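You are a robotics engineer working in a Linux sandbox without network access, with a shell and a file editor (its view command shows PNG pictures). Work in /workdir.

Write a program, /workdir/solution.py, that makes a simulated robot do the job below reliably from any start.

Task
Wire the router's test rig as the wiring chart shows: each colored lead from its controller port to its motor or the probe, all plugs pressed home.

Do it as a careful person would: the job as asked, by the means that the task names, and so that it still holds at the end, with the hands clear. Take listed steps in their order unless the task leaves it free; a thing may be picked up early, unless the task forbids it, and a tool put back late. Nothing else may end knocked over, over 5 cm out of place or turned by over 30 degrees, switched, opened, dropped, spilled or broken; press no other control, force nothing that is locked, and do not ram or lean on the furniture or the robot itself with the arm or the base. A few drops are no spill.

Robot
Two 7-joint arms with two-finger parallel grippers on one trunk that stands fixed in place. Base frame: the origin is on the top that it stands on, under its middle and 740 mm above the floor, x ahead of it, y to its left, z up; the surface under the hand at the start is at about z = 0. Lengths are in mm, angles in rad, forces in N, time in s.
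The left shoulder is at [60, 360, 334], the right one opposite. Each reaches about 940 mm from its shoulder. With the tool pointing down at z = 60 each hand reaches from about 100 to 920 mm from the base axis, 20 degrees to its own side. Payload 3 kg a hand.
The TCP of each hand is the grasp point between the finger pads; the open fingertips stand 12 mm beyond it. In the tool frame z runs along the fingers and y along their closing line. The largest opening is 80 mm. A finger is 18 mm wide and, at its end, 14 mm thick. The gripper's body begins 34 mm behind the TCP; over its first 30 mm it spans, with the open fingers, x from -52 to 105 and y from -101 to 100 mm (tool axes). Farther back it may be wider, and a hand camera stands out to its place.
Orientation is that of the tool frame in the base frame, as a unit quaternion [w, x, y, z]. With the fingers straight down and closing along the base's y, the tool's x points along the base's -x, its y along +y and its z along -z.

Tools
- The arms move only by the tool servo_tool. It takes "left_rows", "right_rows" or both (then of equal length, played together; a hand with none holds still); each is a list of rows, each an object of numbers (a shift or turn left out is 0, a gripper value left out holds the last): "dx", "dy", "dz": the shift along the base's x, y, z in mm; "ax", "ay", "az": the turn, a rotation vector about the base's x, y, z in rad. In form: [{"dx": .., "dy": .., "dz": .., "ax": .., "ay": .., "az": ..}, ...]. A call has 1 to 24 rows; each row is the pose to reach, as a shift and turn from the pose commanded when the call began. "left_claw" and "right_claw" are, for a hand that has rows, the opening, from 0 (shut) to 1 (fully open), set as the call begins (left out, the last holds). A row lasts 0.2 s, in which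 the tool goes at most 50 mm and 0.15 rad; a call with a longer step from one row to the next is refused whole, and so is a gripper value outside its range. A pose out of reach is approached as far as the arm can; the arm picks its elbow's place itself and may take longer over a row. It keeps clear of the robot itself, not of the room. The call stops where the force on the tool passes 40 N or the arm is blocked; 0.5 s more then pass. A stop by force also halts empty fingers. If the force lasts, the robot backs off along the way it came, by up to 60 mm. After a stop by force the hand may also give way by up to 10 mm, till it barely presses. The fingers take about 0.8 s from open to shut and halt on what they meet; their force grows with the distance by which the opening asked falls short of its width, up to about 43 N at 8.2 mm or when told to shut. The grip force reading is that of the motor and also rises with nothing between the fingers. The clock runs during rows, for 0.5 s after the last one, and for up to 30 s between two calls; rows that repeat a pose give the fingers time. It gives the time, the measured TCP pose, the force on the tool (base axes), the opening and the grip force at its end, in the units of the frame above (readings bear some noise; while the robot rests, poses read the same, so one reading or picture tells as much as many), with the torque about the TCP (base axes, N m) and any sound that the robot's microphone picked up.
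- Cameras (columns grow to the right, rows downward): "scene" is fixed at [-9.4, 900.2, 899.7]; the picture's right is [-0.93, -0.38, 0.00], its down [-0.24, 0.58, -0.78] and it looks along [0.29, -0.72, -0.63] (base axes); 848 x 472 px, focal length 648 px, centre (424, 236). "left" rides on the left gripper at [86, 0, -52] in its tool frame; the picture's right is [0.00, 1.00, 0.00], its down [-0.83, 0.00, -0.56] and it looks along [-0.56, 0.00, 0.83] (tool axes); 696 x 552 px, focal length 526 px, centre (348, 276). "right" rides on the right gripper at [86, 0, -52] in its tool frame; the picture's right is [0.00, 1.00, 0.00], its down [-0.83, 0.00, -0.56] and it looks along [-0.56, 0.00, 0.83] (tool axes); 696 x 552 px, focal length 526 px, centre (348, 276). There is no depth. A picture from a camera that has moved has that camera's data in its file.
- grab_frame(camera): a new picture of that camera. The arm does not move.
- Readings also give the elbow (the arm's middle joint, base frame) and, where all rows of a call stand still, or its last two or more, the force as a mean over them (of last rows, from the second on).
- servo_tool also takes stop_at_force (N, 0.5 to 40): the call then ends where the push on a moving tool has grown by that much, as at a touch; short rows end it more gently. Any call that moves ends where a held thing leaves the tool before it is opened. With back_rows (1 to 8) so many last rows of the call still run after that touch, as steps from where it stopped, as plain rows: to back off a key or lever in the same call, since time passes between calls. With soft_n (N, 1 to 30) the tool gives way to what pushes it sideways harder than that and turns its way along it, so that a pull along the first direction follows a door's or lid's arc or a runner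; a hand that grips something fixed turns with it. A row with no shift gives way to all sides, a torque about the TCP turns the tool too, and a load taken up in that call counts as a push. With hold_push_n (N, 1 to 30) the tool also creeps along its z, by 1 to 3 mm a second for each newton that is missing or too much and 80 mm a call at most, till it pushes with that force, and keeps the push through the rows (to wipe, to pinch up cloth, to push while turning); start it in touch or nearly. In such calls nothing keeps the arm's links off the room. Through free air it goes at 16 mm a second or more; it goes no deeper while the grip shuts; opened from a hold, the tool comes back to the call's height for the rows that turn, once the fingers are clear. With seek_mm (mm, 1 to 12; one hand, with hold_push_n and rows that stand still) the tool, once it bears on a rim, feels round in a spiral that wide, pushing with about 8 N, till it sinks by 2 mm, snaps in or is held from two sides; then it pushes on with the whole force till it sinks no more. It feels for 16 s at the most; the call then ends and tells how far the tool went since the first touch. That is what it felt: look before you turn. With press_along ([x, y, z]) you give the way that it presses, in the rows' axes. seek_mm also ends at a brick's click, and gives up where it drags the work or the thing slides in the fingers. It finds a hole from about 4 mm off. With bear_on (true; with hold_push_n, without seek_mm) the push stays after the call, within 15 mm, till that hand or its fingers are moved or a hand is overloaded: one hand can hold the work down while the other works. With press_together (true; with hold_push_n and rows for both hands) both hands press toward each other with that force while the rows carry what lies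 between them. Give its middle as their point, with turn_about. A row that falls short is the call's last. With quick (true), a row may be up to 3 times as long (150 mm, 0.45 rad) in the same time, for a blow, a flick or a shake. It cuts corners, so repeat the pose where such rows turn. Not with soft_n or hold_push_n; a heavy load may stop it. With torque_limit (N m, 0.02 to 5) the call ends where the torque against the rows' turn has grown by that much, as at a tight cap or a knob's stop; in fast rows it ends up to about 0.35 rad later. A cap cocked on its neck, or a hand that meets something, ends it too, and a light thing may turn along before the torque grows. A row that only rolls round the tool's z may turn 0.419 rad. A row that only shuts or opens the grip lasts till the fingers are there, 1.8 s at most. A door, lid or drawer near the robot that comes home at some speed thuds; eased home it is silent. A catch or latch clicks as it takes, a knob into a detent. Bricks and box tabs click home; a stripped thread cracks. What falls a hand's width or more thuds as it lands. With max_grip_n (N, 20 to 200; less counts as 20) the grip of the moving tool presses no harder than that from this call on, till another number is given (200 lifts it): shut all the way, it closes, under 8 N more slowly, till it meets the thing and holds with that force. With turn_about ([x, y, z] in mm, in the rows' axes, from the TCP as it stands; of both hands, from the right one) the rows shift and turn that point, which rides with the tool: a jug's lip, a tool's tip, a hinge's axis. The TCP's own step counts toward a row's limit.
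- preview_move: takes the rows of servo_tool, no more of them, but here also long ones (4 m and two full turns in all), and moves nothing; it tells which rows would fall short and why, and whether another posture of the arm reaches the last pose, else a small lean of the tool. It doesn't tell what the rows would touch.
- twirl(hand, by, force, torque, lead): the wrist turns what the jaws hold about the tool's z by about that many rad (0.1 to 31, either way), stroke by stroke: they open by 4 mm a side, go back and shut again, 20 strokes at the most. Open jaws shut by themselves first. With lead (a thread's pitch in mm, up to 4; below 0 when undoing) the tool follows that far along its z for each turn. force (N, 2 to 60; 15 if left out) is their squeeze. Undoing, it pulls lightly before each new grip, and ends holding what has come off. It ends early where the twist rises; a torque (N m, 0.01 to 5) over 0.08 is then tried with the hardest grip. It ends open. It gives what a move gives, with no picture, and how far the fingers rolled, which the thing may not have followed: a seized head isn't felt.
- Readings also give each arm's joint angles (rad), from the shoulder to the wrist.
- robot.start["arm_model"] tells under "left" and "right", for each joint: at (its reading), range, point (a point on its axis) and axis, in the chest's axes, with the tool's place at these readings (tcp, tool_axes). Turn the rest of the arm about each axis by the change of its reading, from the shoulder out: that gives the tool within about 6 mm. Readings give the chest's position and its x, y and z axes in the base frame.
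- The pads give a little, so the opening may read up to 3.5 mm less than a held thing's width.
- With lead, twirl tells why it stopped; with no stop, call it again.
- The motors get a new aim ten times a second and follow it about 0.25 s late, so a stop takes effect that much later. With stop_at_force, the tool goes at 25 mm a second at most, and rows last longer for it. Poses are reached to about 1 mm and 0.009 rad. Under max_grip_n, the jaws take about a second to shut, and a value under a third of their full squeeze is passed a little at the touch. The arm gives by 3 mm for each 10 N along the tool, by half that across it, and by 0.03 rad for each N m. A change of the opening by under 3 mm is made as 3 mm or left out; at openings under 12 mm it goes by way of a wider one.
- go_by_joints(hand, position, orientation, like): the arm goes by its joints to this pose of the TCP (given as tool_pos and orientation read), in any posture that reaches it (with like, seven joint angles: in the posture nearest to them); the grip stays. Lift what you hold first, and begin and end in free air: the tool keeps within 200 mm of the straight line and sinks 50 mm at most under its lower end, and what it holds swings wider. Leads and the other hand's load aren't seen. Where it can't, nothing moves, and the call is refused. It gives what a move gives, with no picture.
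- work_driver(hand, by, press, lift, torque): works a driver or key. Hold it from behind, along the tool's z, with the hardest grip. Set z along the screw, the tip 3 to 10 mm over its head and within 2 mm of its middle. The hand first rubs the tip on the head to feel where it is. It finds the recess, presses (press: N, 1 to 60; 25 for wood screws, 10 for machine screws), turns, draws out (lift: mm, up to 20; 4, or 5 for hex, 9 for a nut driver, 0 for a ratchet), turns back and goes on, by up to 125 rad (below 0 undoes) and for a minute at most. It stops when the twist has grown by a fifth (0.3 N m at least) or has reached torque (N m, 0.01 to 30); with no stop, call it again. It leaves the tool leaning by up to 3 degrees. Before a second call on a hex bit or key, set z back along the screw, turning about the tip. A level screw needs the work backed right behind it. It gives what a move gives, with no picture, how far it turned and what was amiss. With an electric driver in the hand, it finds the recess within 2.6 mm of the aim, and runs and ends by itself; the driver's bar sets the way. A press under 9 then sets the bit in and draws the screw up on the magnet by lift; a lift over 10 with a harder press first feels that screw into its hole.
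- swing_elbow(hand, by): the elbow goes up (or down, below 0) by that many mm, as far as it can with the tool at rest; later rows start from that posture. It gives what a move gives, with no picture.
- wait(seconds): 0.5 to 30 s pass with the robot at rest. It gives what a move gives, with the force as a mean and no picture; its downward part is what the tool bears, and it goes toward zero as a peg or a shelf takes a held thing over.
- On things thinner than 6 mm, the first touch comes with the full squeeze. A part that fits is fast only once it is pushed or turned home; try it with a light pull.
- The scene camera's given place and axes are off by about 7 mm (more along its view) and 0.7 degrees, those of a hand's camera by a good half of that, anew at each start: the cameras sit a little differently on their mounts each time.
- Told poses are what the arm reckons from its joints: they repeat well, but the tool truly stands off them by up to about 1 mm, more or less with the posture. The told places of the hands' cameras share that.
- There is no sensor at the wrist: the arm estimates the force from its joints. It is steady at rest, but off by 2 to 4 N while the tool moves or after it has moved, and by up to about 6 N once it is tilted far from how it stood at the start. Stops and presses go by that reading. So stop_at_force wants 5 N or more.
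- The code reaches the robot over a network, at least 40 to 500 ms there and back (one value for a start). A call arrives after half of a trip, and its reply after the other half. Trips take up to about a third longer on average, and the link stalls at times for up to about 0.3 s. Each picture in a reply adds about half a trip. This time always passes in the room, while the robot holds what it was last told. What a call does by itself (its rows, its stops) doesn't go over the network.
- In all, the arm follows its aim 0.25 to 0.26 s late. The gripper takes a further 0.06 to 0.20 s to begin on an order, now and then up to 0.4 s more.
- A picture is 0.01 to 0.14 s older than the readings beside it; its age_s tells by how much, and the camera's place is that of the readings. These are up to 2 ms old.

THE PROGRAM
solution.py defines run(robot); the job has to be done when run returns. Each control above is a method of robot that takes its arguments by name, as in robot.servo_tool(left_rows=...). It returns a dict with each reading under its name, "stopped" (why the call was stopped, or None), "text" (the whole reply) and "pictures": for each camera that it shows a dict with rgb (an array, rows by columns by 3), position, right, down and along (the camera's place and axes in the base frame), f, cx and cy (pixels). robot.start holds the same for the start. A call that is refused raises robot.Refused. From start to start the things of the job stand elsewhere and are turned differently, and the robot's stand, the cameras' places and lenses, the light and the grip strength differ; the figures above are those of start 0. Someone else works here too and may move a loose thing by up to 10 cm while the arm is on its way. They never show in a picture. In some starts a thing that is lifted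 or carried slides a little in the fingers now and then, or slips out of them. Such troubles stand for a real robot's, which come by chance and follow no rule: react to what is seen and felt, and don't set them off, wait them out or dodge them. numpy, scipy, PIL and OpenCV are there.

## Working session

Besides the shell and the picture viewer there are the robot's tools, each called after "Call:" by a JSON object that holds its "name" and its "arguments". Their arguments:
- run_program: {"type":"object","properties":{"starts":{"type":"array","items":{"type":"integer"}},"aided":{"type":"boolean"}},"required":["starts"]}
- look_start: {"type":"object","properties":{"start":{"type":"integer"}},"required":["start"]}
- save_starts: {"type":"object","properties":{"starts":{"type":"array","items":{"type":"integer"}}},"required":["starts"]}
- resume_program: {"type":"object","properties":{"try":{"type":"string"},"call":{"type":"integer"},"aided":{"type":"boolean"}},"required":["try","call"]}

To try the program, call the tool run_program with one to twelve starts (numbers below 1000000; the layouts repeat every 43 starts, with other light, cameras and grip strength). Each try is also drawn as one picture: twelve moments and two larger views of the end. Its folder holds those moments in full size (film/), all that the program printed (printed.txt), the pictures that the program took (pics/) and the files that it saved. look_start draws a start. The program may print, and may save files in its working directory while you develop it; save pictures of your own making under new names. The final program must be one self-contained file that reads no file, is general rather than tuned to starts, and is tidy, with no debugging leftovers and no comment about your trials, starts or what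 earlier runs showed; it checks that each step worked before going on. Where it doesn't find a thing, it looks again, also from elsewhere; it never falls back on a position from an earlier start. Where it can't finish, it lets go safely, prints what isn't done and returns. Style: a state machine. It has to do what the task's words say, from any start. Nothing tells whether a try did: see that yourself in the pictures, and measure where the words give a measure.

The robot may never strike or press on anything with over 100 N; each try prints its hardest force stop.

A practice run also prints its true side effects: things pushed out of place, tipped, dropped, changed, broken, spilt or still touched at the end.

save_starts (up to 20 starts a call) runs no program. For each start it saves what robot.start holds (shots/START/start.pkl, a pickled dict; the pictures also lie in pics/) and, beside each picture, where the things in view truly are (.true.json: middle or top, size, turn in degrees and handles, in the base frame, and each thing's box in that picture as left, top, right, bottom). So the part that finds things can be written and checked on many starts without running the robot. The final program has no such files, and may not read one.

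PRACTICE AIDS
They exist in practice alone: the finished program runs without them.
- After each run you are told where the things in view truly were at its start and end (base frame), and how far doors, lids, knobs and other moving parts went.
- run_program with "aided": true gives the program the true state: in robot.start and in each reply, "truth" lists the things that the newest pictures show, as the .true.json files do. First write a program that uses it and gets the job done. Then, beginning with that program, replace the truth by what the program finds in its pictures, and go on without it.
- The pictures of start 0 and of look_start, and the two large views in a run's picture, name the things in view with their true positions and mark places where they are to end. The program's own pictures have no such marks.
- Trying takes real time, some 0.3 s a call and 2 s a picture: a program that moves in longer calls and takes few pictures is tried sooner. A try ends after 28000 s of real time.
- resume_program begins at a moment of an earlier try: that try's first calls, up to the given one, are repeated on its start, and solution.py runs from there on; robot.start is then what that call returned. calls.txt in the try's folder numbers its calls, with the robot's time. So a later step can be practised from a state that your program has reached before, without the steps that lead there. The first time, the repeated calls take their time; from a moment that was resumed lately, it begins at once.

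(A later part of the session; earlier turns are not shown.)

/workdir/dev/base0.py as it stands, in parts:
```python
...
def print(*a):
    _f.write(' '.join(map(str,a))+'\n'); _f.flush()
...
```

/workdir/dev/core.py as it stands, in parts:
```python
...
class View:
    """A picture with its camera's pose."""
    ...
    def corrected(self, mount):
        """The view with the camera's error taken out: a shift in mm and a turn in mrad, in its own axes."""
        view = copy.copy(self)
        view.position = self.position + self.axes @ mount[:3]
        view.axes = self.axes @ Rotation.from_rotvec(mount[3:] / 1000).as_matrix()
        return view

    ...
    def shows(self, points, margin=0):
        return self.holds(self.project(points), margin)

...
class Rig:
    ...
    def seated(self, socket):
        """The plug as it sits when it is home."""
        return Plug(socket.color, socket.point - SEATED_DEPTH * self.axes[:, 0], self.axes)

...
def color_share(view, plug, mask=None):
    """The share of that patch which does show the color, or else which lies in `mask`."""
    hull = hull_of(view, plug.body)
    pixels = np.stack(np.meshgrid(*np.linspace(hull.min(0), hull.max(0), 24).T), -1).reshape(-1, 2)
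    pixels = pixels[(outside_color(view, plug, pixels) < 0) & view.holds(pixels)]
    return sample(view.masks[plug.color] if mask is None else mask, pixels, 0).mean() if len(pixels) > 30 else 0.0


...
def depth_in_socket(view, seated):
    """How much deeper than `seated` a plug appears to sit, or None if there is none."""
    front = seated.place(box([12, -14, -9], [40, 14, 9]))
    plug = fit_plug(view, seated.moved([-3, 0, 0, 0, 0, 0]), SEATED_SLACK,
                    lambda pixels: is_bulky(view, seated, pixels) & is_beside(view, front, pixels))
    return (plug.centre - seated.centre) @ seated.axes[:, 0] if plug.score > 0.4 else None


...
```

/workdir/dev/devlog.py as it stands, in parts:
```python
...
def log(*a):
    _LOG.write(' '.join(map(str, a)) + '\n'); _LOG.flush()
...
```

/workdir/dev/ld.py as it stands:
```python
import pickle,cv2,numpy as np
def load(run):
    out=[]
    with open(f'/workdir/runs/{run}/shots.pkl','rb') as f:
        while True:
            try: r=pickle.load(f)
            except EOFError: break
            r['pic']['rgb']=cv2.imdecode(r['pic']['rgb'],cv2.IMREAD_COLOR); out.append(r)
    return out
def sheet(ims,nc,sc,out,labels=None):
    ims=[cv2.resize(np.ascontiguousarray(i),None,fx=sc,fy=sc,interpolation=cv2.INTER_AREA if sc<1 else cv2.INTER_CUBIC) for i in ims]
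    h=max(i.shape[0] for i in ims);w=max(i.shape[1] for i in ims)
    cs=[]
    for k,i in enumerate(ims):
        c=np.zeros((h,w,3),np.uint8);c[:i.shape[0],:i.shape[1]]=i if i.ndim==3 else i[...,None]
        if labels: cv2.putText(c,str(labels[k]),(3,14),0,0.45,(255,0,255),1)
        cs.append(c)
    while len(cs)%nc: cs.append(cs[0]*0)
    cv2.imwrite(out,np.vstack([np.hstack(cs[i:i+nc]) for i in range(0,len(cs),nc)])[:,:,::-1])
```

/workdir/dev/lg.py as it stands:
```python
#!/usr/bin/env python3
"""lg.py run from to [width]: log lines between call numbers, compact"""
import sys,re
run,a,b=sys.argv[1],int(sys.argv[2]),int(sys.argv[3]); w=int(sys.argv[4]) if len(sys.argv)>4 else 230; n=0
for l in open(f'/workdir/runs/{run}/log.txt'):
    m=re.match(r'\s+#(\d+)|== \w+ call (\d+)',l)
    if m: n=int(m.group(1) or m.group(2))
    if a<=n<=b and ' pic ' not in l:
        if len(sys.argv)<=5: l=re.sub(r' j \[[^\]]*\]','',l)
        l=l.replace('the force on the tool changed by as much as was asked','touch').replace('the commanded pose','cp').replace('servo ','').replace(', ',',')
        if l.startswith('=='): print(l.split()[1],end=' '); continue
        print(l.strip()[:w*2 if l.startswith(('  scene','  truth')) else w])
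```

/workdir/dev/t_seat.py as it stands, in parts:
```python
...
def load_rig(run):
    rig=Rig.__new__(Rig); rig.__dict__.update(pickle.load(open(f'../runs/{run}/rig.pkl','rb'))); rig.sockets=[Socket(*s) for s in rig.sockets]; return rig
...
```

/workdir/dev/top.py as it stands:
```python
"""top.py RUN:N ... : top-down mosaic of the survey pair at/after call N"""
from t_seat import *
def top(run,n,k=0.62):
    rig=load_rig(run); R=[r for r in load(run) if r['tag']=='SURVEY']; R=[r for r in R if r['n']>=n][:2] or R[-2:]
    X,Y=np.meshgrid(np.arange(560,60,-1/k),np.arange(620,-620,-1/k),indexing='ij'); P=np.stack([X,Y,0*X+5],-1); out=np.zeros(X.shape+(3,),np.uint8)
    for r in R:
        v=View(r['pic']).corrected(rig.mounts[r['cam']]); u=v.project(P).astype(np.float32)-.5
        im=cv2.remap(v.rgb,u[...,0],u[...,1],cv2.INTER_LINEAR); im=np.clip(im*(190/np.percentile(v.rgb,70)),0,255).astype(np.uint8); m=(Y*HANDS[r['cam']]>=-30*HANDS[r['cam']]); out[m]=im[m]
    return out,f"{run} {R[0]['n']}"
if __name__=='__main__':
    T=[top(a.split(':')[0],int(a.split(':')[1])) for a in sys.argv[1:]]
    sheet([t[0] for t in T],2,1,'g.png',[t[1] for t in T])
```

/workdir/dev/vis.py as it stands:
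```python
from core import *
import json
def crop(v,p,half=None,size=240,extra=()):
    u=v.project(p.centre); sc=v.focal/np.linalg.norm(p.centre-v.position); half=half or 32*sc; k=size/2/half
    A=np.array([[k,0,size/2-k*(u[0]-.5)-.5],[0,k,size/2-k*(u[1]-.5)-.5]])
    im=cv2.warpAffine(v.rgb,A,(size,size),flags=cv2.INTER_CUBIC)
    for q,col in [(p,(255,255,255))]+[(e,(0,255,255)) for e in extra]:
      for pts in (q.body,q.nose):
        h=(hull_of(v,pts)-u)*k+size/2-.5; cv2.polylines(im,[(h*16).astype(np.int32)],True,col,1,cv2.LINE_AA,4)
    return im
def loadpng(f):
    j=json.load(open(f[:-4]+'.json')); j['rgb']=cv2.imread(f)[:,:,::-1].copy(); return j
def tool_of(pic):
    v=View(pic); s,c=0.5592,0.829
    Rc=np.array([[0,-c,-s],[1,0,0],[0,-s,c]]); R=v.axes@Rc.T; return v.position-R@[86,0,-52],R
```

View /workdir/dev/g.png

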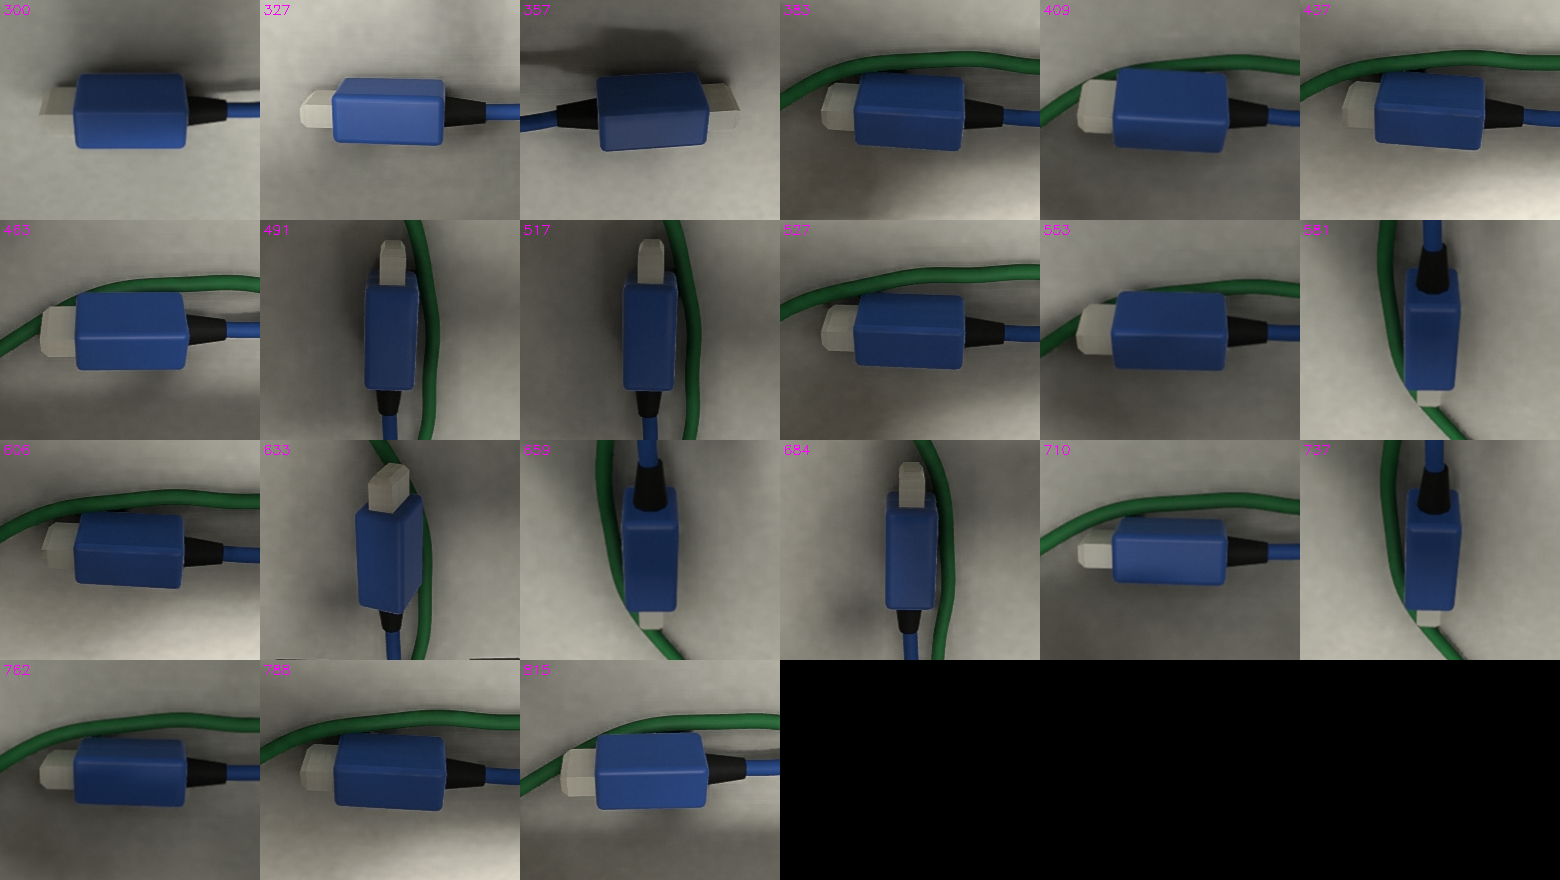

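```bash
cd /workdir/dev; awk '/== SURVEY call 2[89]/{f=1} f' ../runs/029_start1/log.txt | awk '/== (SET_DOWN)/{p=1} /== (SURVEY)/{p=0} p||/^  scene/' | grep -v "== " | sed -E 's/ j \[[^]]*\]//; s/servo t=[0-9.]* //; s/ w [0-9.]+//' | cut -c1-150 | head -60
```

```text
  scene b(372,395 h87 s0.9 EDGE)  filled 11111101
   #305 l n=2 [379.3, 397.3, 69.5] F [-0.5, 0.8, -1.2]   
   #308 l n=20 [326.8, 180.7, 69.5] F [3.1, 2.5, -0.5]   
   #309 l n=3 [327.0, 180.6, 29.1] F [0.8, 2.4, 1.1]   
   #310 l n=4 [326.8, 180.5, 22.2] F [2.1, 4.4, 1.3] {'stop_at_force': 6} stopped in row 4 (left hand): the force on the tool changed by as much as wa
   #311 l n=2 [327.1, 180.2, 22.1] F [1.8, 2.9, 2.4] {'stop_at_force': 6} stopped in row 2 (left hand): the force on the tool changed by as much as wa
   #312 l n=1 [327.1, 180.2, 22.0] F [1.5, 2.5, 0.9]   
  scene b(297,314 h157 s0.8 EDGE)  filled 11111101
   #332 r n=2 [291.3, 301.5, 70.0] F [-1.2, 0.3, 2.2]   
   #335 r n=14 [267.7, 271.8, 69.0] F [-1.7, 1.9, 2.0]   
   #336 r n=2 [267.9, 271.8, 37.4] F [-2.2, 1.2, 1.6]   
   #337 r n=4 [268.0, 272.2, 30.5] F [-2.0, 0.2, 1.0] {'stop_at_force': 6} stopped in row 4 (right hand): the force on the tool changed by as much as 
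   #338 r n=2 [268.1, 272.3, 30.4] F [-2.0, 0.3, 1.5] {'stop_at_force': 6} stopped in row 2 (right hand): the force on the tool changed by as much as 
   #339 r n=1 [268.0, 272.3, 30.5] F [-2.0, 0.4, 1.2]   
  scene b(261,261 h177 s0.8 EDGE)  filled 11111101
   #362 r n=2 [260.7, 256.5, 69.3] F [-2.3, 1.7, 1.4]   
   #365 r n=17 [290.4, 75.0, 69.6] F [-1.3, -1.8, 2.9]   
   #366 r n=3 [289.4, 75.0, 28.2] F [-3.1, -0.9, 1.9]   
   #367 r n=4 [290.4, 75.2, 21.6] F [-2.5, -2.1, 3.9] {'stop_at_force': 6} stopped in row 4 (right hand): the force on the tool changed by as much as 
   #368 r n=2 [288.8, 75.1, 21.4] F [-2.1, -2.0, 2.9] {'stop_at_force': 6} stopped in row 2 (right hand): the force on the tool changed by as much as 
   #369 r n=1 [288.9, 75.1, 21.4] F [-1.5, -2.2, 2.1]   
  scene b(244,107 h-107 s0.6 EDGE)  filled 11111101
   #388 r n=2 [240.3, 104.2, 68.7] F [-3.4, -0.8, 2.1]   
   #391 r n=14 [305.5, 69.9, 70.8] F [-1.1, 2.6, -0.2]   
   #392 r n=3 [305.0, 69.6, 29.5] F [-0.6, 2.3, 1.3]   
   #393 r n=4 [305.1, 70.2, 20.2] F [-2.0, 2.6, 4.9] {'stop_at_force': 6}  
   #394 r n=1 [305.2, 70.2, 20.4] F [-1.0, 3.1, 1.2]   
  scene b(246,99 h-107 s0.7 EDGE)  filled 11111101
   #414 l n=2 [260.4, 95.5, 70.5] F [-0.9, 1.0, -1.5]   
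   #417 l n=14 [306.6, 79.7, 70.1] F [1.3, -0.5, 1.9]   
   #418 l n=2 [306.7, 79.6, 35.4] F [-0.3, -1.5, 2.4]   
   #419 l n=4 [307.0, 79.1, 30.2] F [0.2, -0.8, 2.7] {'stop_at_force': 6} stopped in row 4 (left hand): the force on the tool changed by as much as wa
   #420 l n=2 [306.6, 79.4, 30.1] F [-1.5, -0.1, 2.1] {'stop_at_force': 6} stopped in row 2 (left hand): the force on the tool changed by as much as w
   #421 l n=1 [306.5, 79.4, 30.2] F [-1.4, 0.0, 1.8]   
  scene b(248,115 h-108 s0.8 EDGE)  filled 11111101
   #442 r n=2 [244.3, 113.2, 69.6] F [-0.8, -1.2, 0.2]   
   #445 r n=14 [305.3, 52.2, 70.0] F [-1.6, 1.9, 1.5]   
   #446 r n=3 [305.5, 52.1, 29.5] F [-0.3, 2.2, 0.7]   
   #447 r n=4 [305.9, 52.1, 20.5] F [-1.4, 2.7, 1.8] {'stop_at_force': 6}  
   #448 r n=1 [305.9, 52.0, 20.5] F [-1.1, 2.4, 0.9]   
  scene b(244,86 h-105 s0.8 EDGE)  filled 11111101
   #468 r n=2 [260.0, 86.0, 69.7] F [-0.7, 2.2, -0.3]   
   #471 r n=14 [294.4, 93.3, 70.5] F [-0.8, -0.6, 2.8]   
   #472 r n=2 [294.5, 93.2, 37.0] F [-1.0, -2.0, 2.3]   
   #473 r n=4 [294.1, 93.0, 29.7] F [-1.8, -1.6, 2.5] {'stop_at_force': 6} stopped in row 4 (right hand): the force on the tool changed by as much as 
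   #474 r n=2 [294.3, 93.3, 29.7] F [-1.8, -1.1, 2.8] {'stop_at_force': 6} stopped in row 2 (right hand): the force on the tool changed by as much as 
   #475 r n=1 [294.3, 93.3, 29.7] F [-0.9, -0.5, 1.8]   
  scene b(249,124 h-109 s0.9 EDGE)  filled 11111101
   #496 r n=3 [252.9, 122.8, 70.6] F [-1.9, 0.5, 0.2]   
   #499 r n=5 [303.5, 98.2, 70.5] F [-2.1, 1.4, 0.2]   
   #500 r n=3 [303.5, 98.3, 29.0] F [-1.8, 2.8, 1.3]   
   #501 r n=4 [303.2, 98.0, 19.5] F [0.5, 1.1, 1.2] {'stop_at_force': 6} stopped in row 4 (right hand): the force on the tool changed by as much as wa
   #502 r n=1 [303.2, 98.0, 19.4] F [0.6, 1.2, 0.9]   
  scene b(249,132 h-110 s0.7)  filled 11111101
   #532 r n=2 [245.4, 124.0, 70.0] F [0.2, -1.9, 2.7]   
   #535 r n=14 [303.6, 62.9, 69.1] F [-3.4, 2.0, -0.2]   
   #536 r n=3 [304.9, 63.4, 29.5] F [-2.7, 5.1, -0.1]   
   #537 r n=4 [304.9, 63.7, 19.9] F [-0.6, 2.4, 2.1] {'stop_at_force': 6} stopped in row 4 (right hand): the force on the tool changed by as much as w
   #538 r n=1 [304.8, 63.7, 19.9] F [-0.8, 2.5, 1.5]   
  scene b(241,108 h-106 s0.6 EDGE)  filled 11111101
```

```bash
cd /workdir/dev; python3 lg.py 029_start1 836 900 170 | grep -E "pop|scene|truth|DRAG|CARRY|snap|PRESS|RELEASE" | cut -c1-330; cat > t6.py <<'EOF'
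from t_seat import *
run='029_start1'; rig=load_rig(run); R=[r for r in load(run) if r['tag']=='SURVEY']; ims=[];labs=[]
for r in R[-6:]:
    v=View(r['pic']).corrected(rig.mounts[r['cam']]); out=[]
    for s in rig.sockets:
        p=rig.seated(s)
        if s.on_controller and v.shows(p.body,4).all():
            d=depth_in_socket(v,p); out.append('%s d=%s c=%.2f'%(s.color,d if d is None else round(d,1),color_share(v,p)))
    print(r['n'],r['cam'],out)
    x=430 if r['cam']=='left' else 0
    ims.append(v.rgb[60:290,x:x+266].copy()); labs.append(str(r['n']))
sheet(ims,4,1.5,'g.png',labs)
EOF
python3 t6.py
```

```text
scene b(250,118 h-107 s0.7 EDGE)  filled 11111101
truth g(457,303,46 h5 t91) g(458,-5,46 h1 t90) y(457,-107,45 h-2 t92) y(457,-241,45 h2 t92) r(458,48,45 h0 t91) r(458,-365,46 h-1 t90) b(253,115,11 h-18 t87) b(457,-56,46 h0 t90)
DRAG #848 t=2079.9 r n=20 [370.5,165.0,40.0] F [-2.5,1.3,-0.8] w 3.7 {'stop_at_force': 8}
#850 t=2089.4 r n=20 [378.4,-34.9,39.4] F [-0.2,3.9,1.1] w 3.7 {'stop_at_force': 8}  {'heard': 'pop'}
#851 t=2091.4 r n=6 [379.4,-65.1,39.6] F [-2.5,2.8,-0.1] w 3.7 {'stop_at_force': 8}  {'heard': 'pop'}
RELEASE #853 t=2094.7 r n=1 [378.9,-50.2,20.2] F [-1.2,0.6,0.5] w 21.4
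scene b(251,74 h117 s0.2 cov)  filled 11111101
truth g(457,303,45 h5 t91) g(450,-8,26 h40 t84) y(457,-108,45 h0 t92) y(457,-241,45 h1 t92) r(444,5,8 h25 t89) r(458,-365,46 h-1 t90) b(255,70,8 h-62 t90) b(457,-58,46 h4 t90)
CARRY #883 t=2161.2 l n=2 [255.6,67.7,79.5] F [0.0,-0.4,-1.4] w 19.1
PRESS depth 10.3
RELEASE #891 t=2176.2 l n=1 [454.0,179.5,57.0] F [-0.3,-0.5,-0.1] w 32.0
scene  filled 11111111
truth g(457,303,45 h4 t91) g(447,-24,17 h46 t78) y(457,-108,45 h-1 t93) y(457,-241,45 h1 t92) r(444,25,9 h20 t83) r(458,-365,46 h-1 t90) b(458,180,46 h-180 t90) b(457,-58,46 h4 t90)
835 left ['blue d=1.1 c=0.92', 'green d=1.6 c=0.89', 'red d=1.5 c=0.93']
836 right ['yellow d=0.0 c=0.85', 'blue d=0.1 c=0.93', 'green d=0.3 c=0.92', 'red d=0.5 c=0.91']
860 left ['blue d=-3.2 c=0.89', 'green d=None c=0.41', 'red d=None c=0.35']
861 right ['yellow d=-0.2 c=0.88', 'blue d=-0.4 c=0.95', 'green d=None c=0.27', 'red d=None c=0.00']
897 left ['blue d=1.1 c=0.88', 'green d=None c=0.45', 'red d=None c=0.41']
898 right ['yellow d=-0.1 c=0.86', 'blue d=-0.4 c=0.97', 'green d=None c=0.00', 'red d=None c=0.00']
```

View /workdir/dev/g.png

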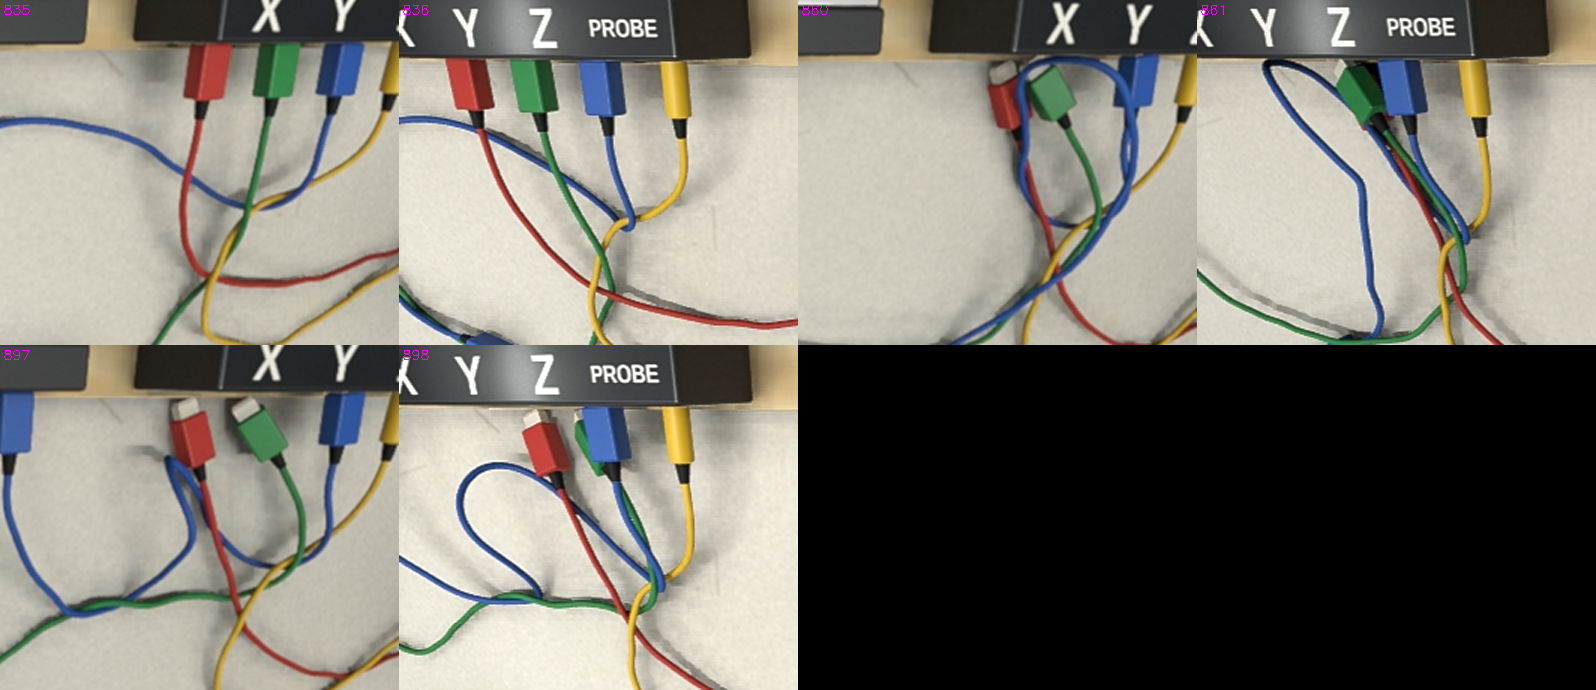

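```bash
cd /workdir/dev; cat > t7.py <<'EOF'
import re,glob,os
out=[]
for d in sorted(glob.glob('../runs/02[4-9]_start*')):
    n=0;first=None;seq=[]
    for l in open(d+'/log.txt'):
        m=re.match(r'== SURVEY call (\d+)',l)
        if m: n=int(m.group(1))
        if l.startswith('  truth'):
            e=[m for m in re.finditer(r'([rgb])\((\d+),(-?\d+),(\d+) h(-?\d+) t(\d+)\)',l) if int(m.group(4)) in (10,11) and int(m.group(2))<470]
            if e and n not in seq: seq.append(n); first=first or e[0].group(0)
    if seq: print(os.path.basename(d),seq[:12],first)
EOF
python3 t7.py
```

```text
024_start1 [96] b(361,-288,11 h-96 t87)
024_start10 [472] r(285,-80,10 h15 t90)
024_start6 [203] g(231,-236,10 h-84 t86)
024_start7 [232, 280, 307, 331, 354, 370, 390, 419, 440, 475, 505, 530] b(404,311,10 h-125 t90)
025_start14 [118] b(350,-287,11 h-115 t92)
025_start22 [144, 189, 218, 262, 286, 314, 340, 363, 390] b(379,253,10 h-145 t90)
026_start10 [136, 171] r(422,-265,10 h83 t99)
026_start33 [153, 181, 209, 238, 282, 327] b(349,328,10 h-84 t90)
028_start19 [354, 407, 604, 630] b(452,-78,11 h53 t98)
028_start34 [212, 239, 264, 292, 321] b(396,281,10 h-100 t90)
028_start35 [134, 251] g(214,-204,10 h-103 t93)
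028_start39 [207] g(305,-313,10 h-107 t83)
029_start1 [127, 152, 178, 206, 233, 260, 288, 369, 421, 475, 502, 565] b(374,391,10 h137 t90)
029_start32 [467, 486, 520] b(204,-146,10 h-65 t90)
029_start41 [137, 173, 254] b(401,348,10 h-94 t90)
029_start84 [137, 173] b(402,347,11 h-97 t91)
```

```bash
cd /workdir/dev; python3 top.py 024_start7:232 025_start22:144 026_start33:153 028_start34:212 029_start1:127 029_start41:137 028_start39:207 025_start14:118
```

```text
(no output)
```

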